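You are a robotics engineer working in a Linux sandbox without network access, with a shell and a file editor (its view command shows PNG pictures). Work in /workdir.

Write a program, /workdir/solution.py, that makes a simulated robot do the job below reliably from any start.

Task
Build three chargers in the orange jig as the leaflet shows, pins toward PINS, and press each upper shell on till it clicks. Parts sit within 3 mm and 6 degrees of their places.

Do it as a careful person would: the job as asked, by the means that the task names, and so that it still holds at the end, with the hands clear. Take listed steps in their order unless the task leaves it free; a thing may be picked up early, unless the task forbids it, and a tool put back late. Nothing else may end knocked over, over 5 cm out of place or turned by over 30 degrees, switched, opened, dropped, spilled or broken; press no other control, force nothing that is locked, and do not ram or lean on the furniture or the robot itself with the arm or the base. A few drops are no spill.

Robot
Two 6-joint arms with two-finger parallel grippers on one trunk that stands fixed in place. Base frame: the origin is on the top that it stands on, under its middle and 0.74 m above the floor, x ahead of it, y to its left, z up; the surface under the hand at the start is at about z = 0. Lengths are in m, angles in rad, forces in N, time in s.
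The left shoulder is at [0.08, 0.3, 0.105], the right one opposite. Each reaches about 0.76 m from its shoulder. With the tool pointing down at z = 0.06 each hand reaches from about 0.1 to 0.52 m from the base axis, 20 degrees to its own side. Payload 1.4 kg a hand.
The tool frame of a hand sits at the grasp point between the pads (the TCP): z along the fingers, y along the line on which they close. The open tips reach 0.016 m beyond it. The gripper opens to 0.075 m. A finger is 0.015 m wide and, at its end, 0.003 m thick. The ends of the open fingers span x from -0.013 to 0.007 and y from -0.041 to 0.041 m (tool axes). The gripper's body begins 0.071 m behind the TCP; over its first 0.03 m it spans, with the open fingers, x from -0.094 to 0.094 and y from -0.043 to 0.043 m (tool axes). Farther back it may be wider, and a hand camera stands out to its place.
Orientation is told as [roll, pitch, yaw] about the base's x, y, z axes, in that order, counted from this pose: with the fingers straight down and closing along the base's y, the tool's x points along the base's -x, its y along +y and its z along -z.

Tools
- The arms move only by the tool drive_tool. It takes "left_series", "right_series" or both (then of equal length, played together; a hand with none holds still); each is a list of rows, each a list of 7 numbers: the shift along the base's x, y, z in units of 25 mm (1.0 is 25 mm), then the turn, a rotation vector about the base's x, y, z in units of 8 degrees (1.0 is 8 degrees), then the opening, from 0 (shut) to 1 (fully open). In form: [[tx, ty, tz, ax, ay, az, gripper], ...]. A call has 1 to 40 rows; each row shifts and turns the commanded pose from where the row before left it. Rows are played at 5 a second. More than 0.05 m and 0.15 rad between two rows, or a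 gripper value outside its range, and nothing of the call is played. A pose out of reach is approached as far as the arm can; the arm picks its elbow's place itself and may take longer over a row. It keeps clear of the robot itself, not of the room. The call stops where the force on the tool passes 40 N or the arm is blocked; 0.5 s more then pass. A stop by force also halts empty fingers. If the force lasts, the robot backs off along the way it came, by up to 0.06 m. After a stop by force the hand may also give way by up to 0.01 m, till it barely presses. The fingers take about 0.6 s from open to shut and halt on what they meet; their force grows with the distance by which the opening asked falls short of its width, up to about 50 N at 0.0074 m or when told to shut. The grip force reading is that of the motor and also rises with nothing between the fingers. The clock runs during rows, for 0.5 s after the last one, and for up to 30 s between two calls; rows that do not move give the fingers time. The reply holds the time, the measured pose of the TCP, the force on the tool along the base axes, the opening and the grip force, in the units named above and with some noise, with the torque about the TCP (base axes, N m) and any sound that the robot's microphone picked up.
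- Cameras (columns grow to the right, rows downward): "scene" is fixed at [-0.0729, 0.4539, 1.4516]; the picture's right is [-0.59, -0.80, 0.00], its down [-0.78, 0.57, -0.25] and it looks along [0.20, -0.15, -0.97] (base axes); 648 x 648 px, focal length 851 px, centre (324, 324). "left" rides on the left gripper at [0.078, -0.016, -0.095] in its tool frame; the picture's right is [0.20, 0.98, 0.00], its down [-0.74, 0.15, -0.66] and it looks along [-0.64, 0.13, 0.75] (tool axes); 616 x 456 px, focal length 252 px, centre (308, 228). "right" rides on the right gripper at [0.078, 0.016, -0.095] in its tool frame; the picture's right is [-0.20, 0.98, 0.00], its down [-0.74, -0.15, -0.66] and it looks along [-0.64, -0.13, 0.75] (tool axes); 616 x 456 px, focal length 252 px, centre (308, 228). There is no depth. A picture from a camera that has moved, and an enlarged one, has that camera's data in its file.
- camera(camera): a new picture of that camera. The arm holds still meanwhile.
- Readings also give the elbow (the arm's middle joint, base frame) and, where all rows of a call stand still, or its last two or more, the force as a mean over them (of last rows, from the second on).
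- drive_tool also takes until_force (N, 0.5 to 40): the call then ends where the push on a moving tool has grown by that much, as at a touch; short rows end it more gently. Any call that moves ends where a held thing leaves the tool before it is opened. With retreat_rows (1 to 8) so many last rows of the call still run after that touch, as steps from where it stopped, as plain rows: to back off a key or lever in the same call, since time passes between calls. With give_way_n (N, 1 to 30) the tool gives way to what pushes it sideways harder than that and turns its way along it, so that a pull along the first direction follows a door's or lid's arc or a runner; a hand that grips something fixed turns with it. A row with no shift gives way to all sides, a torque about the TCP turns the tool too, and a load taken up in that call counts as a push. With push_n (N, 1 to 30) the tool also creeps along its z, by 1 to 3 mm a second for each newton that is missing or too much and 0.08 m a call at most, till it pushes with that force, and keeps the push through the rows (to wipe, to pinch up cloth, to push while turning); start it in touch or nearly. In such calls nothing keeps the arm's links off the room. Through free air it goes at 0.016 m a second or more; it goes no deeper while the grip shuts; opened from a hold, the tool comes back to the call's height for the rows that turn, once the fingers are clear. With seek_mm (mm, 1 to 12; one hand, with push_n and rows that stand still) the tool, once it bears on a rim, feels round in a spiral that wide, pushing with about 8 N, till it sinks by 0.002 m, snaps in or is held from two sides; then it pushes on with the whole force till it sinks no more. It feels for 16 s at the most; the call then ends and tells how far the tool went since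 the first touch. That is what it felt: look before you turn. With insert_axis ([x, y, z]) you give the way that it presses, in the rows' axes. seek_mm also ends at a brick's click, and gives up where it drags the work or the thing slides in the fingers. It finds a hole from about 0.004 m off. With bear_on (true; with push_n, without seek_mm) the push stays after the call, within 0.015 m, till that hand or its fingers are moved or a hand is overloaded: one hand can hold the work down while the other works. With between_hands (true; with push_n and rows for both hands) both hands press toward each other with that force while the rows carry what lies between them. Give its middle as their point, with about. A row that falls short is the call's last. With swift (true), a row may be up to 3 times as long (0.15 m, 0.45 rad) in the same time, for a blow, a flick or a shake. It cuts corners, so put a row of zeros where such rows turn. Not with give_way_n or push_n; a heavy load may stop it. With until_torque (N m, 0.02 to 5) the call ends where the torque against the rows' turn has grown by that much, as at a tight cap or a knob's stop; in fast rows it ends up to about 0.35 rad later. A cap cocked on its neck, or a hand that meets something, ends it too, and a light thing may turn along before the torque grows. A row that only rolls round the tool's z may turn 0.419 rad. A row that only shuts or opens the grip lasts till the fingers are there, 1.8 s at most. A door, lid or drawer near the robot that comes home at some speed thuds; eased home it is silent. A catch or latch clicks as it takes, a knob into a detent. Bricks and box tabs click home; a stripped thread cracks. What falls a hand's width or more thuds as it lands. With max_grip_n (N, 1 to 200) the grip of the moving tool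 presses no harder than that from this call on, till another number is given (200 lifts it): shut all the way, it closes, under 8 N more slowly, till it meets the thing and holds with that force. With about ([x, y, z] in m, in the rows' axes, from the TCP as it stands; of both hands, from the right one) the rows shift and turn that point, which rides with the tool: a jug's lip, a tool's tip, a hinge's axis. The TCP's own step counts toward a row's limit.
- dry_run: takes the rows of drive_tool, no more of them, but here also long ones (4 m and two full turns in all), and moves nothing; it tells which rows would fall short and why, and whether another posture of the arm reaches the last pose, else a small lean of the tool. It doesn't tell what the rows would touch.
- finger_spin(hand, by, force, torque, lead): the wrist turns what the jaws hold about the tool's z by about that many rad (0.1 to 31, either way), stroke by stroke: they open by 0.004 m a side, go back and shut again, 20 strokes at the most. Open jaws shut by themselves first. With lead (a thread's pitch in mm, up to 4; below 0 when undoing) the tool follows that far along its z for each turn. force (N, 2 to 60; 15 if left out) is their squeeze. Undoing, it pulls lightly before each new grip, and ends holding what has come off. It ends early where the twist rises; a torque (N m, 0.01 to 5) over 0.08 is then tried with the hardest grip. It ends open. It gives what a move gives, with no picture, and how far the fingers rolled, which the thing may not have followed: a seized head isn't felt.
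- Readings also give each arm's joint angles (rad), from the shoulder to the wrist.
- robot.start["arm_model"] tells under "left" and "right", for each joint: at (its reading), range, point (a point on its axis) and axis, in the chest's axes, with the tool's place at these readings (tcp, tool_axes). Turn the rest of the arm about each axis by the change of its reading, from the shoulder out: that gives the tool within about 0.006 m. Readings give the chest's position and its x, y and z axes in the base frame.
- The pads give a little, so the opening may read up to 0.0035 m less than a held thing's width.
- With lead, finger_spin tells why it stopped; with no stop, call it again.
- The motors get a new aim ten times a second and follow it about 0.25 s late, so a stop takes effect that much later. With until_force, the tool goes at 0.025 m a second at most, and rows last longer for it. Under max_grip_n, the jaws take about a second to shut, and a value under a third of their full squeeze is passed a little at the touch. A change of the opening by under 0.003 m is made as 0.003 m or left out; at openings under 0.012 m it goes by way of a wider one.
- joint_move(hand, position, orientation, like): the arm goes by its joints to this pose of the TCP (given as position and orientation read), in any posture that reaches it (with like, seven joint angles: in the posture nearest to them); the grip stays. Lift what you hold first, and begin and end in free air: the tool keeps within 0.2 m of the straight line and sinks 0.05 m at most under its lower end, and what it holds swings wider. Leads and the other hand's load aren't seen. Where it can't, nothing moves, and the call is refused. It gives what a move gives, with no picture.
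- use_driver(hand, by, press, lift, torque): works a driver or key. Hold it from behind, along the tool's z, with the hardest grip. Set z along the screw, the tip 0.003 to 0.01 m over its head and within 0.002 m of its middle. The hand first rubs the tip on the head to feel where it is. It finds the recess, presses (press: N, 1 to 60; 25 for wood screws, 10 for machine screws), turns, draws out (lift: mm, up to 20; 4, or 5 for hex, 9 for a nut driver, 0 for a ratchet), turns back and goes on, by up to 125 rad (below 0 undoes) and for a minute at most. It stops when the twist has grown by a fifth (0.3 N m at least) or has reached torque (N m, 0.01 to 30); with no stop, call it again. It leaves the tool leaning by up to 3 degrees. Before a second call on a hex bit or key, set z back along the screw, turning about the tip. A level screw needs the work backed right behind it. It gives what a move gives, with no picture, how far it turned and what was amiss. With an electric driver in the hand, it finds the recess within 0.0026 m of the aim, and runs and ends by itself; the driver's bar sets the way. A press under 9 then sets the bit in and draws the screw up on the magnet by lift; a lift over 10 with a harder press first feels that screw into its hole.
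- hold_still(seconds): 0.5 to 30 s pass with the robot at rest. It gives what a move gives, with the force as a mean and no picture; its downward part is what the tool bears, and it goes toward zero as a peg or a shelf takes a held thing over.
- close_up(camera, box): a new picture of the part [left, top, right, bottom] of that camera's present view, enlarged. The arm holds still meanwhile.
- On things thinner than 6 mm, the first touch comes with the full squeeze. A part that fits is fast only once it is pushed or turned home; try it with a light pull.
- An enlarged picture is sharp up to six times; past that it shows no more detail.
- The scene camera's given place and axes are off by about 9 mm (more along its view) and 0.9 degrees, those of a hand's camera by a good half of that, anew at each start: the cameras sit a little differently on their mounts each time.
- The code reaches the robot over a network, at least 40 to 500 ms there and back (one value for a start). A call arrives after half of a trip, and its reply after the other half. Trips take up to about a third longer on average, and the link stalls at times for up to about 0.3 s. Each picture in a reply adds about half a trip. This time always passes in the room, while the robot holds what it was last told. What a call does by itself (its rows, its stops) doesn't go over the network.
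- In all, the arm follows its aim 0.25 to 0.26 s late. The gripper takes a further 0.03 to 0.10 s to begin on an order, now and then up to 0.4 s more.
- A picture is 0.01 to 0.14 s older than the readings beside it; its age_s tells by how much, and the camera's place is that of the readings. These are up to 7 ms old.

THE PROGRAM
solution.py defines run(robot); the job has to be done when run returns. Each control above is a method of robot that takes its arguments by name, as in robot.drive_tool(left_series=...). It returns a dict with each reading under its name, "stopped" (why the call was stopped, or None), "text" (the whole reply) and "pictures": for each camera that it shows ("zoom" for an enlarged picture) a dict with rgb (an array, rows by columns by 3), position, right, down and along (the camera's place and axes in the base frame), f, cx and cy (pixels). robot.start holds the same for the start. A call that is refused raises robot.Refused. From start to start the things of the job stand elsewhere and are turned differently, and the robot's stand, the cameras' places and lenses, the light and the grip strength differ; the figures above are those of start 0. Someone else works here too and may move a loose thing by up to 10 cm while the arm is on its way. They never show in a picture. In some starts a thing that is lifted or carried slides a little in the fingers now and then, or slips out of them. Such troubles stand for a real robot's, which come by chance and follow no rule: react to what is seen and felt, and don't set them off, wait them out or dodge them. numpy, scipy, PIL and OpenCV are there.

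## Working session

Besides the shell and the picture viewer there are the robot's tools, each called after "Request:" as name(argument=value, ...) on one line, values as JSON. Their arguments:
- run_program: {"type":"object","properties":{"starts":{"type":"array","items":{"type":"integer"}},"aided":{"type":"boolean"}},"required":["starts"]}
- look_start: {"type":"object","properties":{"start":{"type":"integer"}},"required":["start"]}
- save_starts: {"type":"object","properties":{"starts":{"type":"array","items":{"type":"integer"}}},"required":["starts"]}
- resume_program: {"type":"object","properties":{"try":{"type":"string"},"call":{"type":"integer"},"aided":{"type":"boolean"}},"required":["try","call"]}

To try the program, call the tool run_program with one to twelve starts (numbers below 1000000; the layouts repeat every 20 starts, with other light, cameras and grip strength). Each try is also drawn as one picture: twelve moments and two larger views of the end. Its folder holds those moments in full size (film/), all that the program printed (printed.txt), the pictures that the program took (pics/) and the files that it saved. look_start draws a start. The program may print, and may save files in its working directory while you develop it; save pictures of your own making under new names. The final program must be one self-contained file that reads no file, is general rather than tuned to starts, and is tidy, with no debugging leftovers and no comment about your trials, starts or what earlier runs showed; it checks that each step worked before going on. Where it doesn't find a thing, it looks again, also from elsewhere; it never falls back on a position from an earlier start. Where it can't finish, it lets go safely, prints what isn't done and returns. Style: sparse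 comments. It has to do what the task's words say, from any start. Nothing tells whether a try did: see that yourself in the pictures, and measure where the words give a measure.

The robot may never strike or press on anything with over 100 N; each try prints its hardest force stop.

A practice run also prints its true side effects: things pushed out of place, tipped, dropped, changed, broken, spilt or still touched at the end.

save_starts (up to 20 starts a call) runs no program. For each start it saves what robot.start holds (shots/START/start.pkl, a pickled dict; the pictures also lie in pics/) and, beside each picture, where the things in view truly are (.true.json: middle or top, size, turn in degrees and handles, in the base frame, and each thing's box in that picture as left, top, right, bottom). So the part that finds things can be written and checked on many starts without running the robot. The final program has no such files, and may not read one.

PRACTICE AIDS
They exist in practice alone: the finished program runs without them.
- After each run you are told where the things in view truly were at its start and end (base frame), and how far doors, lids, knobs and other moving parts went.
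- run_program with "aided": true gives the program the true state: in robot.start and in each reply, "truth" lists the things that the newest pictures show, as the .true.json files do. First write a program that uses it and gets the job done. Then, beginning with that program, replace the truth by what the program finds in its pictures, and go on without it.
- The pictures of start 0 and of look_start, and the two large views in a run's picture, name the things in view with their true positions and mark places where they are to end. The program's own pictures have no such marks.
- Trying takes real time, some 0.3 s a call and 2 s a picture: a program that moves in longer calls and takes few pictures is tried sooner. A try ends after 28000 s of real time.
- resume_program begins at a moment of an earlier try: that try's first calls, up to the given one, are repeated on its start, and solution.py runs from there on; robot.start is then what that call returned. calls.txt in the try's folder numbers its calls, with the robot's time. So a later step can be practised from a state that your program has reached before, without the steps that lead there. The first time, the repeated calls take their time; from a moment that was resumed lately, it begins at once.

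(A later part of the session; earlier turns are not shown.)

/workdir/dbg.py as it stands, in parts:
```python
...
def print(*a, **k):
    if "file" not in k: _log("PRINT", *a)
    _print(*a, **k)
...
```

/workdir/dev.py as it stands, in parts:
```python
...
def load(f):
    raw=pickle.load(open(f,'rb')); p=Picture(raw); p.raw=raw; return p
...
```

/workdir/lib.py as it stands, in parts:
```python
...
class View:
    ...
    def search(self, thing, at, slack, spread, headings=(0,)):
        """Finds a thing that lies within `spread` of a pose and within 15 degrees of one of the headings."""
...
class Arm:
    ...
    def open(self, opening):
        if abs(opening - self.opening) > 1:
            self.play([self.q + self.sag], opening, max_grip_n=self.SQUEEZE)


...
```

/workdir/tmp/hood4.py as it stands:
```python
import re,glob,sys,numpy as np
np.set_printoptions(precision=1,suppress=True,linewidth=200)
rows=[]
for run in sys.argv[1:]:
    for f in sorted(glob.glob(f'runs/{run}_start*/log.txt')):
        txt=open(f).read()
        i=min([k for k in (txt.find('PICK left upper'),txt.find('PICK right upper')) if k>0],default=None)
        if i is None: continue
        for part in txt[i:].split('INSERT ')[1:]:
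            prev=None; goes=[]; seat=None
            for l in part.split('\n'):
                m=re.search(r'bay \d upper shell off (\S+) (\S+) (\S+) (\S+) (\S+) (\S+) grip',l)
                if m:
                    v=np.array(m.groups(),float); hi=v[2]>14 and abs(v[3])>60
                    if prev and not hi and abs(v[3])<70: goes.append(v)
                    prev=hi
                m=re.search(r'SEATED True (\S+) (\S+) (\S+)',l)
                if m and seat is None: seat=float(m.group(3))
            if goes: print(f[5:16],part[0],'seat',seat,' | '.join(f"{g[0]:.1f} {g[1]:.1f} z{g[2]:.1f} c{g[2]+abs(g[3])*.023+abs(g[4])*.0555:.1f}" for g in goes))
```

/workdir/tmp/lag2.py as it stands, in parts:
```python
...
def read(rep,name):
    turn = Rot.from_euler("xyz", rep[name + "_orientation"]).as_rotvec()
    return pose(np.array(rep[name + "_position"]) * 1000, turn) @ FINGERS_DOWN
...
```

Request:
run_program(starts=[94,95,96,98,99,100,101,103,104,105,106,107])

```text
start 94: the program ran to its end; ended at 1302 s after 883 calls; force stops 0; side effects: none; picture: runs/032_start94/film.png
truly, at the start (base frame, m): lower shell middle [0.212, 0.401, 0.009], turned -99.0 degrees; charger board middle [0.329, 0.383, 0.013], turned -99.0 degrees; pin block middle [0.366, -0.099, 0.014], turned -88.0 degrees; port block middle [0.399, 0.372, 0.014], turned -99.0 degrees; heat shield middle [0.432, -0.097, 0.013], turned -88.0 degrees; lower shell middle [0.224, 0.476, 0.009], turned -99.0 degrees; charger board middle [0.341, 0.458, 0.013], turned -99.0 degrees; pin block middle [0.369, -0.175, 0.014], turned -88.0 degrees; port block middle [0.41, 0.447, 0.014], turned -99.0 degrees; heat shield middle [0.435, -0.173, 0.013], turned -88.0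 degrees; lower shell middle [0.236, 0.551, 0.009], turned -99.0 degrees; charger board middle [0.352, 0.533, 0.013], turned -99.0 degrees; pin block middle [0.372, -0.251, 0.014], turned -88.0 degrees; port block middle [0.422, 0.522, 0.014], turned -99.0 degrees; heat shield middle [0.438, -0.248, 0.013], turned -88.0 degrees; upper shell middle [0.262, -0.103, 0.013], turned -88.0 degrees
truly, at the end (base frame, m): lower shell middle [0.305, 0.072, 0.017], turned -90.0 degrees; charger board middle [0.306, 0.073, 0.023], turned -90.0 degrees; pin block middle [0.36, 0.149, 0.024], turned -90.0 degrees; port block middle [0.257, 0.073, 0.024], turned -90.0 degrees; lower shell middle [0.305, 0.15, 0.017], turned -90.0 degrees; charger board middle [0.305, 0.149, 0.023], turned -90.0 degrees; pin block middle [0.361, 0.073, 0.024], turned -90.0 degrees; port block middle [0.257, 0.149, 0.024], turned -90.0 degrees; lower shell middle [0.305, 0.228, 0.017], turned -90.0 degrees; charger board middle [0.305, 0.228, 0.023], turned -90.0 degrees; port block middle [0.257, 0.228, 0.024], turned -90.0 degrees; upper shell middle [0.305, 0.228, 0.031], turned -90.0 degrees; upper shell middle [0.305, 0.15, 0.031], turned -90.0 degrees; upper shell middle [0.305, 0.072, 0.031], turned -90.0 degrees; black kitting tray middle [0.298, 0.465, 0.005], turned -99.0 degrees; load stick middle [0.263, 0.692, 0.033], turned 90.0 degrees
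charger 1: done
charger 2: done
charger 3: done
real 2115 s, cpu 49 s

start 95: the program ran to its end; ended at 855 s after 630 calls; force stops 0; side effects: none; picture: runs/032_start95/film.png
truly, at the start (base frame, m): lower shell middle [0.211, 0.452, 0.009], turned -83.0 degrees; charger board middle [0.329, 0.466, 0.013], turned -83.0 degrees; pin block middle [0.292, 0.027, 0.014], turned -107.0 degrees; port block middle [0.399, 0.475, 0.014], turned -83.0 degrees; heat shield middle [0.354, 0.007, 0.013], turned -107.0 degrees; lower shell middle [0.202, 0.527, 0.009], turned -83.0 degrees; charger board middle [0.319, 0.541, 0.013], turned -83.0 degrees; pin block middle [0.269, -0.046, 0.014], turned -107.0 degrees; port block middle [0.389, 0.55, 0.014], turned -83.0 degrees; heat shield middle [0.332, -0.066, 0.013], turned -107.0 degrees; lower shell middle [0.193, 0.603, 0.009], turned -83.0 degrees; charger board middle [0.31, 0.617, 0.013], turned -83.0 degrees; pin block middle [0.246, -0.118, 0.014], turned -107.0 degrees; port block middle [0.38, 0.625, 0.014], turned -83.0 degrees; heat shield middle [0.309, -0.138, 0.013], turned -107.0 degrees; upper shell middle [0.192, 0.058, 0.013], turned -107.0 degrees
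truly, at the end (base frame, m): lower shell middle [0.305, 0.172, 0.017], turned -90.0 degrees; charger board middle [0.306, 0.171, 0.023], turned -90.0 degrees; port block middle [0.258, 0.172, 0.024], turned -90.0 degrees; lower shell middle [0.305, 0.25, 0.017], turned -90.0 degrees; charger board middle [0.305, 0.25, 0.023], turned -90.0 degrees; pin block middle [0.361, 0.25, 0.024], turned -90.0 degrees; port block middle [0.258, 0.25, 0.024], turned -90.0 degrees; heat shield middle [0.298, 0.25, 0.026], turned -90.0 degrees; lower shell middle [0.305, 0.328, 0.017], turned -90.0 degrees; pin block middle [0.362, 0.172, 0.024], turned -89.0 degrees; heat shield middle [0.297, 0.172, 0.026], turned -90.0 degrees; upper shell middle [0.305, 0.328, 0.031], turned -90.0 degrees; upper shell middle [0.305, 0.25, 0.031], turned -90.0 degrees; upper shell middle [0.305, 0.172, 0.031], turned -90.0 degrees; black kitting tray middle [0.277, 0.536, 0.005], turned -83.0 degrees; leaflet middle [0.584, 0.261, 0.133], turned -93.0 degrees
charger 1: done
charger 2: done
charger 3: done
real 1494 s, cpu 47 s

start 96: the program ran to its end; ended at 913 s after 642 calls; force stops 0; side effects: none; picture: runs/032_start96/film.png
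truly, at the start (base frame, m): lower shell middle [0.248, 0.436, 0.009], turned -61.0 degrees; charger board middle [0.352, 0.493, 0.013], turned -61.0 degrees; pin block middle [0.349, 0.061, 0.014], turned -86.0 degrees; port block middle [0.414, 0.526, 0.014], turned -61.0 degrees; heat shield middle [0.414, 0.066, 0.013], turned -86.0 degrees; lower shell middle [0.212, 0.503, 0.009], turned -61.0 degrees; charger board middle [0.315, 0.559, 0.013], turned -61.0 degrees; pin block middle [0.355, -0.014, 0.014], turned -86.0 degrees; port block middle [0.377, 0.593, 0.014], turned -61.0 degrees; heat shield middle [0.42, -0.009, 0.013], turned -86.0 degrees; lower shell middle [0.175, 0.569, 0.009], turned -61.0 degrees; charger board middle [0.279, 0.626, 0.013], turned -61.0 degrees; pin block middle [0.361, -0.09, 0.014], turned -86.0 degrees; port block middle [0.341, 0.66, 0.014], turned -61.0 degrees; heat shield middle [0.426, -0.085, 0.013], turned -86.0 degrees; upper shell middle [0.245, 0.053, 0.013], turned -86.0 degrees
truly, at the end (base frame, m): lower shell middle [0.305, 0.172, 0.017], turned -90.0 degrees; charger board middle [0.305, 0.171, 0.023], turned -90.0 degrees; pin block middle [0.361, 0.328, 0.024], turned -90.0 degrees; port block middle [0.257, 0.172, 0.024], turned -90.0 degrees; heat shield middle [0.297, 0.328, 0.026], turned -90.0 degrees; lower shell middle [0.305, 0.25, 0.017], turned -90.0 degrees; charger board middle [0.306, 0.25, 0.023], turned -90.0 degrees; pin block middle [0.361, 0.251, 0.024], turned -90.0 degrees; port block middle [0.257, 0.25, 0.024], turned -90.0 degrees; heat shield middle [0.297, 0.249, 0.026], turned -90.0 degrees; lower shell middle [0.305, 0.328, 0.017], turned -90.0 degrees; charger board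 middle [0.305, 0.328, 0.023], turned -90.0 degrees; pin block middle [0.361, 0.172, 0.024], turned -90.0 degrees; port block middle [0.257, 0.328, 0.024], turned -90.0 degrees; heat shield middle [0.297, 0.172, 0.026], turned -90.0 degrees; upper shell middle [0.305, 0.328, 0.031], turned -90.0 degrees
charger 1: done
charger 2: done
charger 3: done
real 1554 s, cpu 44 s

start 98: the program ran to its end; ended at 1536 s after 1011 calls; force stops 0; side effects: none; picture: runs/032_start98/film.png
truly, at the start (base frame, m): lower shell middle [0.282, 0.222, 0.009], turned -77.0 degrees; charger board middle [0.397, 0.248, 0.013], turned -77.0 degrees; pin block middle [0.362, -0.234, 0.014], turned -102.0 degrees; port block middle [0.466, 0.263, 0.014], turned -77.0 degrees; heat shield middle [0.426, -0.248, 0.013], turned -102.0 degrees; lower shell middle [0.266, 0.297, 0.009], turned -77.0 degrees; charger board middle [0.381, 0.322, 0.013], turned -77.0 degrees; pin block middle [0.346, -0.309, 0.014], turned -102.0 degrees; port block middle [0.45, 0.337, 0.014], turned -77.0 degrees; heat shield middle [0.41, -0.323, 0.013], turned -102.0 degrees; lower shell middle [0.249, 0.371, 0.009], turned -77.0 degrees; charger board middle [0.364, 0.396, 0.013], turned -77.0 degrees; pin block middle [0.33, -0.383, 0.014], turned -102.0 degrees; port block middle [0.433, 0.412, 0.014], turned -77.0 degrees; heat shield middle [0.393, -0.397, 0.013], turned -102.0 degrees; upper shell middle [0.26, -0.212, 0.013], turned -102.0 degrees
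truly, at the end (base frame, m): lower shell middle [0.305, 0.0, 0.017], turned -90.0 degrees; pin block middle [0.361, 0.001, 0.024], turned -90.0 degrees; lower shell middle [0.305, 0.078, 0.017], turned -90.0 degrees; pin block middle [0.361, -0.078, 0.024], turned -90.0 degrees; upper shell middle [0.305, 0.078, 0.031], turned -90.0 degrees; upper shell middle [0.305, 0.0, 0.031], turned -90.0 degrees; upper shell middle [0.305, -0.078, 0.031], turned -90.0 degrees; load stick middle [0.263, 0.542, 0.033], turned 90.0 degrees; load stick middle [0.314, 0.542, 0.033], turned 90.0 degrees; load stick middle [0.263, 0.599, 0.033], turned 90.0 degrees; grey kitting tray middle [0.317, -0.302, 0.005], turned -102.0 degrees; black kitting tray middle [0.339, 0.313, 0.005], turned -77.0 degrees; load stick middle [0.314, 0.599, 0.033], turned 90.0 degrees; load stick middle [0.365, 0.542, 0.033], turned 90.0 degrees; load holder middle [0.34, 0.57, 0.007], turned -90.0 degrees; load stick middle [0.365, 0.599, 0.033], turned 90.0 degrees
the upper shell won't go over the blocks; trying again
charger 1: done
charger 2: done
charger 3: done
real 2726 s, cpu 56 s

start 99: the program ran to its end; ended at 941 s after 670 calls; force stops 0; side effects: none; picture: runs/032_start99/film.png
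truly, at the start (base frame, m): lower shell middle [0.234, 0.225, 0.009], turned -102.0 degrees; charger board middle [0.349, 0.201, 0.013], turned -102.0 degrees; pin block middle [0.344, -0.271, 0.014], turned -76.0 degrees; port block middle [0.418, 0.187, 0.014], turned -102.0 degrees; heat shield middle [0.407, -0.254, 0.013], turned -76.0 degrees; lower shell middle [0.249, 0.3, 0.009], turned -102.0 degrees; charger board middle [0.365, 0.276, 0.013], turned -102.0 degrees; pin block middle [0.363, -0.344, 0.014], turned -76.0 degrees; port block middle [0.434, 0.261, 0.014], turned -102.0 degrees; heat shield middle [0.426, -0.328, 0.013], turned -76.0 degrees; lower shell middle [0.265, 0.374, 0.009], turned -102.0 degrees; charger board middle [0.38, 0.35, 0.013], turned -102.0 degrees; pin block middle [0.382, -0.418, 0.014], turned -76.0 degrees; port block middle [0.449, 0.335, 0.014], turned -102.0 degrees; heat shield middle [0.445, -0.402, 0.013], turned -76.0 degrees; upper shell middle [0.243, -0.297, 0.013], turned -76.0 degrees
truly, at the end (base frame, m): lower shell middle [0.305, -0.128, 0.017], turned -90.0 degrees; charger board middle [0.305, -0.128, 0.023], turned -90.0 degrees; pin block middle [0.361, 0.029, 0.024], turned -90.0 degrees; heat shield middle [0.297, 0.028, 0.026], turned -90.0 degrees; lower shell middle [0.305, -0.05, 0.017], turned -90.0 degrees; charger board middle [0.306, -0.05, 0.023], turned -90.0 degrees; pin block middle [0.362, -0.05, 0.024], turned -90.0 degrees; port block middle [0.257, -0.05, 0.024], turned -91.0 degrees; lower shell middle [0.305, 0.028, 0.017], turned -90.0 degrees; charger board middle [0.304, 0.028, 0.023], turned -90.0 degrees; pin block middle [0.361, -0.128, 0.024], turned -90.0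 degrees; port block middle [0.256, 0.028, 0.024], turned -90.0 degrees; upper shell middle [0.305, 0.028, 0.031], turned -90.0 degrees; upper shell middle [0.305, -0.05, 0.031], turned -90.0 degrees; upper shell middle [0.305, -0.128, 0.031], turned -90.0 degrees; load stick middle [0.263, 0.492, 0.033], turned 90.0 degrees
charger 1: done
charger 2: done
charger 3: done
real 1648 s, cpu 44 s

start 100: the program ran to its end; ended at 1290 s after 697 calls; force stops 0; side effects: none; picture: runs/032_start100/film.png
truly, at the start (base frame, m): lower shell middle [0.164, 0.524, 0.009], turned -107.0 degrees; charger board middle [0.277, 0.491, 0.013], turned -107.0 degrees; pin block middle [0.378, 0.016, 0.014], turned -88.0 degrees; port block middle [0.345, 0.471, 0.014], turned -107.0 degrees; heat shield middle [0.444, 0.018, 0.013], turned -88.0 degrees; lower shell middle [0.185, 0.597, 0.009], turned -107.0 degrees; charger board middle [0.299, 0.564, 0.013], turned -107.0 degrees; pin block middle [0.381, -0.06, 0.014], turned -88.0 degrees; port block middle [0.366, 0.543, 0.014], turned -107.0 degrees; heat shield middle [0.446, -0.058, 0.013], turned -88.0 degrees; lower shell middle [0.207, 0.67, 0.009], turned -107.0 degrees; charger board middle [0.32, 0.636, 0.013], turned -107.0 degrees; pin block middle [0.383, -0.136, 0.014], turned -88.0 degrees; port block middle [0.388, 0.616, 0.014], turned -107.0 degrees; heat shield middle [0.449, -0.134, 0.013], turned -88.0 degrees; upper shell middle [0.274, 0.012, 0.013], turned -88.0 degrees
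truly, at the end (base frame, m): lower shell middle [0.305, 0.172, 0.017], turned -90.0 degrees; charger board middle [0.305, 0.171, 0.023], turned -90.0 degrees; pin block middle [0.361, 0.328, 0.024], turned -90.0 degrees; port block middle [0.257, 0.171, 0.024], turned -90.0 degrees; lower shell middle [0.305, 0.25, 0.017], turned -90.0 degrees; port block middle [0.256, 0.25, 0.024], turned -90.0 degrees; heat shield middle [0.298, 0.171, 0.026], turned -90.0 degrees; lower shell middle [0.305, 0.328, 0.017], turned -90.0 degrees; pin block middle [0.361, 0.172, 0.024], turned -90.0 degrees; upper shell middle [0.305, 0.328, 0.031], turned -90.0 degrees; upper shell middle [0.305, 0.25, 0.031], turned -90.0 degrees; upper shell middle [0.305, 0.172, 0.031], turned -90.0 degrees; black kitting tray middle [0.257, 0.576, 0.005], turned -107.0 degrees; load stick middle [0.263, 0.792, 0.033], turned 90.0 degrees; load stick middle [0.314, 0.792, 0.033], turned 90.0 degrees; load stick middle [0.365, 0.792, 0.033], turned 90.0 degrees
the heat shield isn't where it was; trying again
charger 1: done
charger 2: done
charger 3: done
real 1954 s, cpu 51 s

start 101: the program ran to its end; ended at 1242 s after 771 calls; force stops 0; side effects: none; picture: runs/032_start101/film.png
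truly, at the start (base frame, m): lower shell middle [0.275, 0.479, 0.009], turned -92.0 degrees; charger board middle [0.393, 0.474, 0.013], turned -92.0 degrees; pin block middle [0.351, -0.014, 0.014], turned -113.0 degrees; port block middle [0.463, 0.471, 0.014], turned -92.0 degrees; heat shield middle [0.411, -0.039, 0.013], turned -113.0 degrees; lower shell middle [0.278, 0.555, 0.009], turned -92.0 degrees; charger board middle [0.396, 0.55, 0.013], turned -92.0 degrees; pin block middle [0.321, -0.084, 0.014], turned -113.0 degrees; port block middle [0.466, 0.547, 0.014], turned -92.0 degrees; heat shield middle [0.381, -0.109, 0.013], turned -113.0 degrees; lower shell middle [0.281, 0.631, 0.009], turned -92.0 degrees; charger board middle [0.399, 0.626, 0.013], turned -92.0 degrees; pin block middle [0.291, -0.154, 0.014], turned -113.0 degrees; port block middle [0.469, 0.623, 0.014], turned -92.0 degrees; heat shield middle [0.352, -0.179, 0.013], turned -113.0 degrees; upper shell middle [0.255, 0.027, 0.013], turned -113.0 degrees
truly, at the end (base frame, m): lower shell middle [0.305, 0.172, 0.017], turned -90.0 degrees; charger board middle [0.306, 0.172, 0.023], turned -90.0 degrees; pin block middle [0.361, 0.328, 0.024], turned -90.0 degrees; port block middle [0.258, 0.172, 0.024], turned -89.0 degrees; heat shield middle [0.297, 0.172, 0.026], turned -90.0 degrees; lower shell middle [0.305, 0.25, 0.017], turned -90.0 degrees; port block middle [0.257, 0.25, 0.024], turned -90.0 degrees; lower shell middle [0.305, 0.328, 0.017], turned -90.0 degrees; pin block middle [0.361, 0.172, 0.024], turned -90.0 degrees; upper shell middle [0.305, 0.328, 0.031], turned -90.0 degrees; upper shell middle [0.305, 0.25, 0.031], turned -90.0 degrees;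 upper shell middle [0.305, 0.172, 0.031], turned -90.0 degrees; black kitting tray middle [0.353, 0.552, 0.005], turned -92.0 degrees; load stick middle [0.263, 0.792, 0.033], turned 90.0 degrees; load stick middle [0.314, 0.792, 0.033], turned 90.0 degrees; grey kitting tray middle [0.294, -0.072, 0.005], turned -113.0 degrees
the heat shield isn't where it was; trying again
charger 1: done
charger 2: done
charger 3: done
real 1940 s, cpu 61 s

start 103: the program ran to its end; ended at 1428 s after 972 calls; force stops 0; side effects: none; picture: runs/032_start103/film.png
truly, at the start (base frame, m): lower shell middle [0.245, 0.472, 0.009], turned -103.0 degrees; charger board middle [0.36, 0.445, 0.013], turned -103.0 degrees; pin block middle [0.278, 0.033, 0.014], turned -71.0 degrees; port block middle [0.429, 0.429, 0.014], turned -103.0 degrees; heat shield middle [0.34, 0.054, 0.013], turned -71.0 degrees; lower shell middle [0.262, 0.546, 0.009], turned -103.0 degrees; charger board middle [0.377, 0.519, 0.013], turned -103.0 degrees; pin block middle [0.302, -0.039, 0.014], turned -71.0 degrees; port block middle [0.446, 0.503, 0.014], turned -103.0 degrees; heat shield middle [0.365, -0.018, 0.013], turned -71.0 degrees; lower shell middle [0.28, 0.62, 0.009], turned -103.0 degrees; charger board middle [0.395, 0.593, 0.013], turned -103.0 degrees; pin block middle [0.327, -0.111, 0.014], turned -71.0 degrees; port block middle [0.464, 0.577, 0.014], turned -103.0 degrees; heat shield middle [0.389, -0.09, 0.013], turned -71.0 degrees; upper shell middle [0.179, 0.0, 0.013], turned -71.0 degrees
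truly, at the end (base frame, m): lower shell middle [0.305, 0.172, 0.017], turned -90.0 degrees; charger board middle [0.306, 0.171, 0.023], turned -90.0 degrees; pin block middle [0.36, 0.327, 0.024], turned -90.0 degrees; port block middle [0.257, 0.172, 0.024], turned -90.0 degrees; lower shell middle [0.305, 0.25, 0.017], turned -90.0 degrees; port block middle [0.257, 0.249, 0.024], turned -90.0 degrees; lower shell middle [0.305, 0.328, 0.017], turned -90.0 degrees; pin block middle [0.361, 0.171, 0.024], turned -90.0 degrees; heat shield middle [0.298, 0.171, 0.026], turned -90.0 degrees; upper shell middle [0.305, 0.328, 0.031], turned -90.0 degrees; upper shell middle [0.305, 0.25, 0.031], turned -90.0 degrees; upper shell middle [0.305, 0.172, 0.031], turned -90.0 degrees; black kitting tray middle [0.335, 0.529, 0.005], turned -103.0 degrees; load stick middle [0.263, 0.792, 0.033], turned 90.0 degrees; load stick middle [0.314, 0.792, 0.033], turned 90.0 degrees; load stick middle [0.365, 0.792, 0.033], turned 90.0 degrees
the port block won't go into its seat; trying again
the fingers didn't get down beside the port block; trying again
the upper shell isn't where it was; trying again
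charger 1: done
charger 2: done
charger 3: done
real 2406 s, cpu 69 s

start 104: the program ran to its end; ended at 1231 s after 831 calls; force stops 0; side effects: none; picture: runs/032_start104/film.png
truly, at the start (base frame, m): lower shell middle [0.262, 0.272, 0.009], turned -105.0 degrees; charger board middle [0.376, 0.242, 0.013], turned -105.0 degrees; pin block middle [0.354, -0.206, 0.014], turned -94.0 degrees; port block middle [0.444, 0.224, 0.014], turned -105.0 degrees; heat shield middle [0.42, -0.211, 0.013], turned -94.0 degrees; lower shell middle [0.281, 0.346, 0.009], turned -105.0 degrees; charger board middle [0.395, 0.315, 0.013], turned -105.0 degrees; pin block middle [0.349, -0.282, 0.014], turned -94.0 degrees; port block middle [0.464, 0.297, 0.014], turned -105.0 degrees; heat shield middle [0.414, -0.287, 0.013], turned -94.0 degrees; lower shell middle [0.301, 0.419, 0.009], turned -105.0 degrees; charger board middle [0.415, 0.389, 0.013], turned -105.0 degrees; pin block middle [0.343, -0.358, 0.014], turned -94.0 degrees; port block middle [0.483, 0.371, 0.014], turned -105.0 degrees; heat shield middle [0.408, -0.363, 0.013], turned -94.0 degrees; upper shell middle [0.25, -0.198, 0.013], turned -94.0 degrees
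truly, at the end (base frame, m): pin block middle [0.36, 0.128, 0.024], turned -90.0 degrees; lower shell middle [0.305, 0.05, 0.017], turned -90.0 degrees; pin block middle [0.361, 0.05, 0.024], turned -90.0 degrees; port block middle [0.257, 0.05, 0.024], turned -90.0 degrees; lower shell middle [0.305, 0.128, 0.017], turned -90.0 degrees; port block middle [0.257, 0.127, 0.024], turned -90.0 degrees; upper shell middle [0.305, 0.128, 0.031], turned -90.0 degrees; upper shell middle [0.305, 0.05, 0.031], turned -90.0 degrees; upper shell middle [0.305, -0.028, 0.031], turned -90.0 degrees; load stick middle [0.263, 0.592, 0.033], turned 90.0 degrees; load stick middle [0.314, 0.592, 0.033], turned 90.0 degrees; grey kitting tray middle [0.319, -0.28, 0.005], turned -94.0 degrees; black kitting tray middle [0.354, 0.326, 0.005], turned -105.0 degrees; load stick middle [0.263, 0.649, 0.033], turned 90.0 degrees; load stick middle [0.365, 0.592, 0.033], turned 90.0 degrees; load stick middle [0.314, 0.649, 0.033], turned 90.0 degrees
charger 1: done
charger 2: done
charger 3: done
real 2126 s, cpu 53 s

start 105: the program ran to its end; ended at 1369 s after 729 calls; force stops 0; side effects: none; picture: runs/032_start105/film.png
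truly, at the start (base frame, m): lower shell middle [0.248, 0.189, 0.009], turned -96.0 degrees; charger board middle [0.365, 0.177, 0.013], turned -96.0 degrees; pin block middle [0.312, -0.296, 0.014], turned -86.0 degrees; port block middle [0.436, 0.17, 0.014], turned -96.0 degrees; heat shield middle [0.377, -0.291, 0.013], turned -86.0 degrees; lower shell middle [0.255, 0.264, 0.009], turned -96.0 degrees; charger board middle [0.373, 0.253, 0.013], turned -96.0 degrees; pin block middle [0.318, -0.372, 0.014], turned -86.0 degrees; port block middle [0.443, 0.246, 0.014], turned -96.0 degrees; heat shield middle [0.383, -0.367, 0.013], turned -86.0 degrees; lower shell middle [0.263, 0.34, 0.009], turned -96.0 degrees; charger board middle [0.38, 0.328, 0.013], turned -96.0 degrees; pin block middle [0.324, -0.448, 0.014], turned -86.0 degrees; port block middle [0.451, 0.321, 0.014], turned -96.0 degrees; heat shield middle [0.389, -0.443, 0.013], turned -86.0 degrees; upper shell middle [0.208, -0.304, 0.013], turned -86.0 degrees
truly, at the end (base frame, m): lower shell middle [0.305, -0.128, 0.017], turned -90.0 degrees; pin block middle [0.361, 0.029, 0.024], turned -90.0 degrees; port block middle [0.257, -0.128, 0.024], turned -89.0 degrees; lower shell middle [0.305, -0.05, 0.017], turned -90.0 degrees; pin block middle [0.361, -0.049, 0.024], turned -90.0 degrees; port block middle [0.256, -0.05, 0.024], turned -90.0 degrees; lower shell middle [0.305, 0.028, 0.017], turned -90.0 degrees; charger board middle [0.305, 0.029, 0.023], turned -90.0 degrees; port block middle [0.257, 0.028, 0.024], turned -90.0 degrees; upper shell middle [0.305, 0.028, 0.031], turned -90.0 degrees; upper shell middle [0.305, -0.05, 0.031], turned -90.0 degrees; upper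 shell middle [0.305, -0.128, 0.031], turned -90.0 degrees; load stick middle [0.263, 0.492, 0.033], turned 90.0 degrees; load stick middle [0.263, 0.549, 0.033], turned 90.0 degrees; grey kitting tray middle [0.288, -0.374, 0.005], turned -86.0 degrees; load stick middle [0.365, 0.492, 0.033], turned 90.0 degrees
the fingers didn't get down beside the port block; trying again
charger 1: done
charger 2: done
charger 3: done
real 2198 s, cpu 48 s

start 106: the program ran to its end; ended at 930 s after 692 calls; force stops 0; side effects: none; picture: runs/032_start106/film.png
truly, at the start (base frame, m): lower shell middle [0.231, 0.453, 0.009], turned -95.0 degrees; charger board middle [0.349, 0.443, 0.013], turned -95.0 degrees; pin block middle [0.308, 0.055, 0.014], turned -105.0 degrees; port block middle [0.419, 0.437, 0.014], turned -95.0 degrees; heat shield middle [0.371, 0.038, 0.013], turned -105.0 degrees; lower shell middle [0.238, 0.529, 0.009], turned -95.0 degrees; charger board middle [0.355, 0.519, 0.013], turned -95.0 degrees; pin block middle [0.288, -0.018, 0.014], turned -105.0 degrees; port block middle [0.426, 0.513, 0.014], turned -95.0 degrees; heat shield middle [0.351, -0.035, 0.013], turned -105.0 degrees; lower shell middle [0.244, 0.604, 0.009], turned -95.0 degrees; charger board middle [0.362, 0.595, 0.013], turned -95.0 degrees; pin block middle [0.268, -0.091, 0.014], turned -105.0 degrees; port block middle [0.432, 0.589, 0.014], turned -95.0 degrees; heat shield middle [0.331, -0.108, 0.013], turned -105.0 degrees; upper shell middle [0.207, 0.083, 0.013], turned -105.0 degrees
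truly, at the end (base frame, m): lower shell middle [0.305, 0.172, 0.017], turned -90.0 degrees; charger board middle [0.305, 0.172, 0.023], turned -90.0 degrees; pin block middle [0.361, 0.328, 0.024], turned -90.0 degrees; port block middle [0.257, 0.172, 0.024], turned -90.0 degrees; lower shell middle [0.305, 0.25, 0.017], turned -90.0 degrees; charger board middle [0.305, 0.251, 0.023], turned -90.0 degrees; pin block middle [0.361, 0.251, 0.024], turned -90.0 degrees; port block middle [0.257, 0.25, 0.024], turned -90.0 degrees; heat shield middle [0.297, 0.25, 0.026], turned -91.0 degrees; lower shell middle [0.305, 0.328, 0.017], turned -90.0 degrees; pin block middle [0.361, 0.171, 0.024], turned -90.0 degrees; heat shield middle [0.297, 0.171, 0.026], turned -90.0 degrees; upper shell middle [0.305, 0.328, 0.031], turned -90.0 degrees; upper shell middle [0.305, 0.25, 0.031], turned -90.0 degrees; upper shell middle [0.305, 0.172, 0.031], turned -90.0 degrees; black kitting tray middle [0.312, 0.522, 0.005], turned -95.0 degrees
the left arm stopped in row 6 (left hand): the held thing left the tool; the commanded pose is now the measured one; trying again
charger 1: done
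charger 2: done
charger 3: done
real 1635 s, cpu 56 s

start 107: the program ran to its end; ended at 1136 s after 761 calls; force stops 0; side effects: none; picture: runs/032_start107/film.png
truly, at the start (base frame, m): lower shell middle [0.26, 0.256, 0.009], turned -72.0 degrees; charger board middle [0.372, 0.292, 0.013], turned -72.0 degrees; pin block middle [0.39, -0.158, 0.014], turned -100.0 degrees; port block middle [0.439, 0.314, 0.014], turned -72.0 degrees; heat shield middle [0.455, -0.169, 0.013], turned -100.0 degrees; lower shell middle [0.237, 0.328, 0.009], turned -72.0 degrees; charger board middle [0.349, 0.365, 0.013], turned -72.0 degrees; pin block middle [0.377, -0.233, 0.014], turned -100.0 degrees; port block middle [0.416, 0.386, 0.014], turned -72.0 degrees; heat shield middle [0.442, -0.244, 0.013], turned -100.0 degrees; lower shell middle [0.213, 0.4, 0.009], turned -72.0 degrees; charger board middle [0.325, 0.437, 0.013], turned -72.0 degrees; pin block middle [0.365, -0.308, 0.014], turned -100.0 degrees; port block middle [0.392, 0.459, 0.014], turned -72.0 degrees; heat shield middle [0.429, -0.319, 0.013], turned -100.0 degrees; upper shell middle [0.287, -0.141, 0.013], turned -100.0 degrees
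truly, at the end (base frame, m): lower shell middle [0.305, -0.028, 0.017], turned -90.0 degrees; pin block middle [0.361, 0.127, 0.024], turned -90.0 degrees; heat shield middle [0.297, 0.127, 0.026], turned -90.0 degrees; lower shell middle [0.305, 0.05, 0.017], turned -90.0 degrees; pin block middle [0.361, 0.05, 0.024], turned -90.0 degrees; port block middle [0.257, 0.05, 0.024], turned -91.0 degrees; lower shell middle [0.305, 0.128, 0.017], turned -90.0 degrees; charger board middle [0.305, 0.127, 0.023], turned -90.0 degrees; port block middle [0.257, 0.127, 0.024], turned -90.0 degrees; upper shell middle [0.305, 0.128, 0.031], turned -90.0 degrees; upper shell middle [0.305, 0.05, 0.031], turned -90.0 degrees; upper shell middle [0.305, -0.028, 0.031], turned -90.0 degrees; load stick middle [0.263, 0.592, 0.033], turned 90.0 degrees; black kitting tray middle [0.308, 0.351, 0.005], turned -72.0 degrees; load stick middle [0.314, 0.592, 0.033], turned 90.0 degrees; load stick middle [0.263, 0.649, 0.033], turned 90.0 degrees
the heat shield isn't where it was; trying again
charger 1: done
charger 2: done
charger 3: done
real 1875 s, cpu 57 s
```

```bash
cd /workdir; for s in 94 98 100 101 103 104 105 106 107; do echo == $s; grep -E "SHIFTED True|PRINT [^c]|HUNT|PEEK" runs/032_start$s/log.txt | cut -c1-110 | awk '/PEEK/{p=p" "$1"/"$5; next}{print}END{print "peeks:",p}'; done; python tmp/hood4.py 032 | cut -c1-220
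```

```text
== 94
peeks:  632/2 650/2
== 98
 833   2238 PRINT the upper shell won't go over the blocks; trying again
peeks:  726/0 749/0 765/0 792/0 817/0 846/0 867/0 962/2
== 100
 503   1475 PRINT the heat shield isn't where it was; trying again
peeks: 
== 101
 463   1201 PRINT the heat shield isn't where it was; trying again
 467   1210 HUNT heat shield[240.19  38.37   4.  ]
peeks: 
== 103
 580   1504 PRINT the port block won't go into its seat; trying again
 630   1610 PRINT the fingers didn't get down beside the port block; trying again
 916   2287 PRINT the upper shell isn't where it was; trying again
peeks: 
== 104
peeks:  663/1 687/1
== 105
 410   1313 PRINT the fingers didn't get down beside the port block; trying again
peeks: 
== 106
  68    221 PRINT the left arm stopped in row 6 (left hand): the held thing left the tool; the commanded pose 
peeks: 
== 107
 388   1044 PRINT the heat shield isn't where it was; trying again
 391   1051 HUNT heat shield[344.19 281.31   4.  ]
peeks: 
032_start10 l seat 0.2 1.4 -1.9 z7.5 c7.6
032_start10 l seat 0.4 0.9 1.9 z9.1 c10.2
032_start10 l seat 0.3 0.2 -1.9 z8.0 c8.8
032_start10 l seat 0.2 0.5 -1.1 z6.4 c6.9
032_start10 l seat 0.2 1.3 1.2 z7.6 c8.6
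032_start10 l seat 0.1 0.5 -1.0 z8.1 c8.2
032_start10 l seat 0.1 0.4 -0.4 z6.8 c7.3
032_start10 l seat 0.2 1.5 1.6 z8.4 c9.4
032_start10 l seat 0.3 0.5 -1.1 z6.9 c7.1
032_start10 r seat 0.4 1.5 0.8 z9.1 c9.9
032_start10 r seat 0.1 2.1 1.5 z9.5 c10.7 | 2.2 2.6 z9.6 c9.8 | -0.2 0.0 z8.6 c9.9
032_start10 l seat 0.2 1.3 -2.1 z8.1 c9.0
032_start10 r seat 0.2 0.3 2.0 z8.6 c9.5
032_start10 r seat -0.0 2.1 -0.1 z8.3 c9.4
032_start10 r seat -0.1 1.8 1.4 z7.5 c9.0
032_start10 l seat 0.1 0.7 2.2 z8.4 c9.5
032_start10 l seat 0.2 0.9 -0.8 z6.6 c6.9
032_start10 l seat 0.2 1.4 -0.8 z7.6 c8.7
032_start10 r seat 0.4 1.7 2.4 z7.1 c7.4
032_start10 r seat 0.1 1.9 0.6 z6.7 c7.3
032_start10 l seat 0.1 0.4 -2.4 z8.1 c8.2
032_start94 r seat 0.3 0.5 2.3 z10.4 c12.3 | -0.7 2.2 z11.1 c12.7 | -0.4 1.2 z8.2 c9.4
032_start94 l seat 0.3 0.4 -1.7 z8.5 c9.5
032_start94 l seat 0.2 1.2 -1.9 z8.0 c8.4
032_start95 l seat -0.1 2.3 0.1 z7.8 c8.6
032_start95 l seat -0.1 0.8 -1.7 z7.9 c9.0
032_start95 l seat -0.2 1.2 -1.1 z7.6 c8.4
032_start96 l seat 0.1 0.5 -0.5 z7.0 c7.5
032_start96 l seat -0.0 0.9 -1.6 z7.3 c7.4
032_start96 l seat -0.2 0.6 0.4 z6.8 c7.1
032_start98 r seat 3.5 1.6 1.9 z8.8 c10.0
032_start98 r seat None 0.9 3.2 z11.4 c13.0 | 0.6 4.0 z11.5 c13.0 | 1.7 2.5 z11.8 c12.1 | 2.9 1.8 z10.6 c11.4 | 1.2 2.9 z11.1 c12.4 | 1.0 2.7 z10.7 c11.7
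032_start98 r seat 0.2 1.8 1.6 z10.4 c11.5 | 0.8 1.5 z8.6 c10.0
032_start98 r seat 0.7 -0.4 0.7 z10.7 c11.5 | 1.4 1.3 z6.7 c6.9
032_start99 r seat 0.4 1.8 1.6 z7.7 c8.3
032_start99 r seat 0.3 1.6 2.0 z8.7 c9.6
032_start99 r seat 0.1 1.3 1.9 z11.3 c12.4 | 1.4 2.0 z8.4 c8.6
```

```bash
cd /workdir && for s in 100 101 107; do echo == $s; grep -B12 "PRINT the heat shield isn't" runs/032_start$s/log.txt | sed -E 's/^ +//; s/ +/ /g; s/miss.*F/F/' | cut -c1-130; grep -A25 "PRINT the heat shield isn't" runs/032_start$s/log.txt | grep -E "SPOT" | head -1 | cut -c1-200; done
```

```text
== 100
498 1457 PICK right heat shield[438.92 -61.07 4. ] 
499 1463 l move27 111111 at [177.3 439.9 134.7] F [2.7, 1.4, 0.9] w 47.1
500 1464 r open 56 -> 56.1 0.1
501 1472 r move36 111111 at [437.6 -61.3 52.3] F [1.2, 1.7, 1.6] w 56.1
502 1473 best #502 heat shield 0.01/71 at [449.69 -50.62 4.03] d 11.0 10.2 0.0 0 0 -5
502 1473 fit #502 heat shield 0.01/71 at [449.81 -50.62 4.04] d 11.1 10.2 0.0 0 -0 3129
502 1473 unlike #502 heat shield 0.20 yaw 0.02
502 1473 unlike #502 heat shield 0.20 yaw -3.13
503 1475 best #503 heat shield 0.38/55 at [455.69 -51.83 3.98] d 17.0 8.9 -0.0 -0 -0 33
503 1475 fit #503 heat shield 0.38/55 at [455.69 -51.83 3.98] d 17.0 8.9 -0.0 0 -1 -3108
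503 1475 unlike #503 heat shield 0.21 yaw 0.06
503 1475 unlike #503 heat shield 0.21 yaw -3.09
503 1475 PRINT the heat shield isn't where it was; trying again
 507   1482 SPOT [('upp', 273, -143, 4), ('upp', 270, -67, 4), ('upp', 268, 10, 4), ('hea', 363, -8, 4)]
== 101
458 1182 PICK left heat shield[240.19 38.37 4. ] 
459 1189 r move26 111111 at [ 176.2 -442.1 134.3] F [-0.1, -0.4, -0.2] w 39.0
460 1190 l open 56 -> 56.1 0.1
461 1198 l move34 111111 at [243.6 41.2 54. ] F [-0.1, 0.1, 1.2] w 56.1
462 1199 best #462 heat shield 0.48/85 at [232.17 50.63 11.39] d -12.1 8.2 7.4 -3 -12 -9
462 1199 fit #462 heat shield 0.46/87 at [232.03 50.62 11.58] d -12.2 8.2 7.6 -18 9 3132
462 1199 unlike #462 heat shield 0.18 yaw -0.40
462 1199 unlike #462 heat shield 0.18 yaw 2.74
463 1201 best #463 heat shield 0.41/90 at [210.05 60.74 2.8 ] d -36.4 9.0 -1.2 -1 2 -9
463 1201 fit #463 heat shield 0.42/89 at [210.3 60.68 1.62] d -36.2 9.1 -2.4 5 4 3133
463 1201 unlike #463 heat shield 0.24 yaw -0.40
463 1201 unlike #463 heat shield 0.24 yaw 2.74
463 1201 PRINT the heat shield isn't where it was; trying again
 467   1210 SPOT [('upp', 199, -92, 4), ('upp', 229, -22, 4), ('hea', 356, -158, 4), ('hea', 385, -90, 4), ('upp', 255, 46, 4)]
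== 107
383 1031 STOCK heat shield
384 1032 PICK left heat shield[344.19 281.31 4. ] 
385 1033 l open 56 -> 56.3 0.1
386 1041 l move37 111111 at [344.8 280.8 53. ] F [-1.5, -1.0, 2.1] w 56.3
387 1042 best #387 heat shield 0.29/67 at [338.51 266.85 4.15] d 12.0 -9.9 0.2 0 0 -33
387 1042 fit #387 heat shield 0.29/67 at [338.51 266.85 4.15] d 12.0 -9.9 0.2 0 -1 3108
387 1042 unlike #387 heat shield 0.22 yaw -1.29
387 1042 unlike #387 heat shield 0.22 yaw 1.85
388 1044 best #388 heat shield 0.33/54 at [338.07 266.77 3.99] d 11.9 -10.3 -0.0 0 -0 -6
388 1044 fit #388 heat shield 0.31/54 at [336.83 266.38 4.01] d 11.9 -11.6 0.0 0 -0 3137
388 1044 unlike #388 heat shield 0.21 yaw -1.26
388 1044 unlike #388 heat shield 0.20 yaw 1.88
388 1044 PRINT the heat shield isn't where it was; trying again
 391   1051 SPOT [('upp', 255, -295, 4), ('upp', 269, -220, 4), ('upp', 282, -145, 4), ('hea', 435, -249, 4), ('hea', 417, -323, 4)]
```

```bash
cd /workdir && cat > tmp/hood5.py <<'E'
import re,glob,sys,pickle,numpy as np
np.set_printoptions(precision=1,suppress=True,linewidth=200)
G=[]
for run in sys.argv[1:]:
    for f in sorted(glob.glob(f'runs/{run}_start*/log.txt')):
        txt=open(f).read()
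        i=min([k for k in (txt.find('PICK left upper'),txt.find('PICK right upper')) if k>0],default=None)
        if i is None: continue
        rec=pickle.load(open(f.replace('log.txt','rec.pkl'),'rb'))
        seq=[];prev=None
        for l in txt[i:].split('\n'):
            m=re.search(r'^ *(\d+) +\d+ +([lr]) move(\d+) (\d+) OFF (\S+) (\S+) (\S+) (\S+) (\S+) (\S+)',l)
            if m: seq.append(np.array(m.groups()[4:],float)); arm=m.group(2); n=int(m.group(1))
            m=re.search(r'bay \d upper shell off (\S+) (\S+) (\S+) (\S+) (\S+) (\S+) grip',l)
            if m:
                v=np.array(m.groups(),float)
                if prev is not None and prev[2]>13 and abs(prev[3])>60 and abs(v[3])<75 and v[2]<14 and 5<=len(seq)<=8 :
                    q=rec['calls'][n-1][2][{'l':'left','r':'right'}[arm]+'_joint angles']
                    G.append(dict(f=f[5:-8],n=n,arm=arm,prev=prev,seq=np.array(seq),end=v,q=q))
                prev=v; seq=[]
pickle.dump(G,open('tmp/G.pkl','wb'))
for g in G:
    s=1 if g['arm']=='r' else -1
    e=g['end']; g['ok']=e[2]<9.3 and e[2]+abs(e[3])*.023+abs(e[4])*.0555<10.3
for a in 'lr':
    for lo,hi in((0,.3),(.3,.6),(.6,.8),(.8,2)):
        x=[g['ok'] for g in G if g['arm']==a and lo<=abs(g['q'][0])<hi]
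        print(a,lo,hi,sum(x),len(x))
near=lambda v: v[2]+10.7-abs(v[3])*.022-abs(v[4])*.007-22.1
far=lambda v: v[2]+10.7+abs(v[3])*.022-abs(v[4])*.019-22.1
for ok in (True,False):
    for a in 'lr':
        S=[g for g in G if g['ok']==ok and g['arm']==a]
        if not S: continue
        s=np.array([1,1,1,1,1,1]) if a=='r' else np.array([1,-1,1,-1,1,-1])
        print('ok' if ok else 'FAIL',a,len(S))
        for name,get in (('down',lambda g:g['seq'][0]),('in1',lambda g:g['seq'][min(1,len(g['seq'])-5)]),('snug',lambda g:g['seq'][-5]),('s1',lambda g:g['seq'][-4]),('s2',lambda g:g['seq'][-3]),('s3',lambda g:g['seq'][-2]),('s4',lambda g:g['seq'][-1]),('end',lambda g:g['end'])):
            V=np.array([get(g)*s for g in S]); print('  ',name,V.mean(0)[:5],V.std(0)[:5],'near %.1f far %.1f'%(np.mean([near(v) for v in V]),np.mean([far(v) for v in V])))
E
python tmp/hood5.py 027 028 029 031 032
```

```text
l 0 0.3 49 67
l 0.3 0.6 42 51
l 0.6 0.8 1 2
l 0.8 2 1 2
r 0 0.3 0 0
r 0.3 0.6 9 10
r 0.6 0.8 22 24
r 0.8 2 27 56
ok l 93
   down [ -1.9  -0.8  12.5  45.  -46.6] [ 0.9  1.9  1.  76.2  7.9] near -1.2 far 2.2
   in1 [  0.3   0.9  12.   49.8 -53.8] [ 0.7  1.5  0.6 81.6  6.8] near -1.9 far 1.6
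   snug [  0.5   0.9  12.   50.2 -54.5] [ 0.6  1.4  0.4 82.   6.7] near -1.9 far 1.7
   s1 [  0.4   0.8  10.9  42.5 -49.6] [ 0.6  1.6  0.7 57.8 12. ] near -2.3 far 0.1
   s2 [  0.4   1.    9.4  15.  -17.8] [ 0.7  1.8  0.9 22.9 14. ] near -2.7 far -1.8
   s3 [ 0.5  1.   7.8  6.2 -7.6] [ 0.8  1.6  0.9 13.3  9.2] near -3.9 far -3.5
   s4 [ 0.5  0.9  7.4  6.4 -6.6] [ 0.7  1.5  0.7 12.4  9.8] near -4.3 far -3.9
   end [ 1.1  0.7  7.5  6.5 -7.9] [ 0.8  1.2  0.8 12.2  9.6] near -4.2 far -3.8
ok r 58
   down [ -2.   -2.   13.1  86.6 -52.7] [0.7 0.6 1.4 9.7 5.8] near -0.6 far 2.6
   in1 [  0.2   1.3  12.   97.7 -58.1] [0.8 0.7 0.9 7.1 7.6] near -2.0 far 1.6
   snug [  0.4   1.4  12.2  99.  -58.1] [0.7 0.5 0.7 7.8 6.4] near -1.8 far 1.9
   s1 [  0.4   1.4  11.3  79.  -44.7] [ 0.8  0.6  0.9 16.4 14.9] near -2.2 far 0.8
   s2 [  0.5   1.3   9.6  32.9 -13.5] [ 0.9  0.6  1.  16.2  8.7] near -2.6 far -1.3
   s3 [ 0.8  1.5  8.3 20.4 -7.2] [ 0.7  0.6  1.  12.5  6.4] near -3.7 far -2.8
   s4 [ 0.7  1.6  7.7 20.1 -5.8] [ 0.8  0.6  0.7 11.6  6.3] near -4.2 far -3.3
   end [ 1.5  1.5  7.9 20.3 -7.2] [ 0.9  0.6  0.7 11.6  6.2] near -4.0 far -3.2
FAIL l 29
   down [ -1.9  -1.2  12.2  51.4 -44.6] [ 0.7  2.1  1.1 74.1  8.8] near -1.5 far 1.9
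   in1 [  0.2   1.   12.1  55.4 -54.7] [ 1.   1.5  0.7 79.9  8.9] near -1.8 far 1.8
   snug [  0.6   0.8  12.2  56.2 -56.7] [ 0.6  1.3  0.5 76.5  9.1] near -1.6 far 1.8
   s1 [  0.2   0.6  11.2  40.8 -48. ] [ 1.   1.7  0.9 52.2 17. ] near -2.0 far 0.3
   s2 [  0.8   0.8  10.7  11.8 -26. ] [ 1.1  1.9  1.4 21.  14.5] near -1.4 far -0.7
   s3 [  0.8   1.    9.7   8.4 -18. ] [ 1.2  1.6  1.2 13.7 14.4] near -2.1 far -1.8
   s4 [  0.7   1.1   9.4   8.2 -16. ] [ 1.2  1.6  1.  12.9 16.3] near -2.4 far -2.0
   end [  1.2   0.9   9.9   9.1 -17.5] [ 1.4  1.4  1.1 12.5 15.5] near -1.9 far -1.6
FAIL r 32
   down [ -2.   -1.8  13.1  91.1 -55.4] [0.8 0.9 1.7 8.5 5.6] near -0.7 far 2.6
   in1 [  0.4   1.4  12.  104.9 -59.3] [ 0.9  0.8  1.2 10.2  7.7] near -2.2 far 1.7
   snug [  0.3   1.7  12.4 106.7 -58.2] [0.6 0.5 0.8 9.4 5.4] near -1.8 far 2.2
   s1 [  0.6   1.9  12.2  79.1 -37.2] [ 0.8  0.8  1.2 15.   8.5] near -1.2 far 1.8
   s2 [  0.6   2.1  10.9  37.1 -13. ] [ 0.8  0.8  0.8 17.5  6.9] near -1.4 far 0.1
   s3 [ 0.6  2.1  9.9 25.3 -6.6] [ 0.7  0.8  1.5 14.   5.9] near -2.1 far -1.1
   s4 [ 0.8  2.2 10.2 25.3 -6.6] [ 0.7  0.7  0.7 13.4  5.7] near -1.8 far -0.8
   end [ 1.2  2.3 10.7 26.1 -8.4] [ 0.9  0.8  0.7 13.1  5.7] near -1.3 far -0.3
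```

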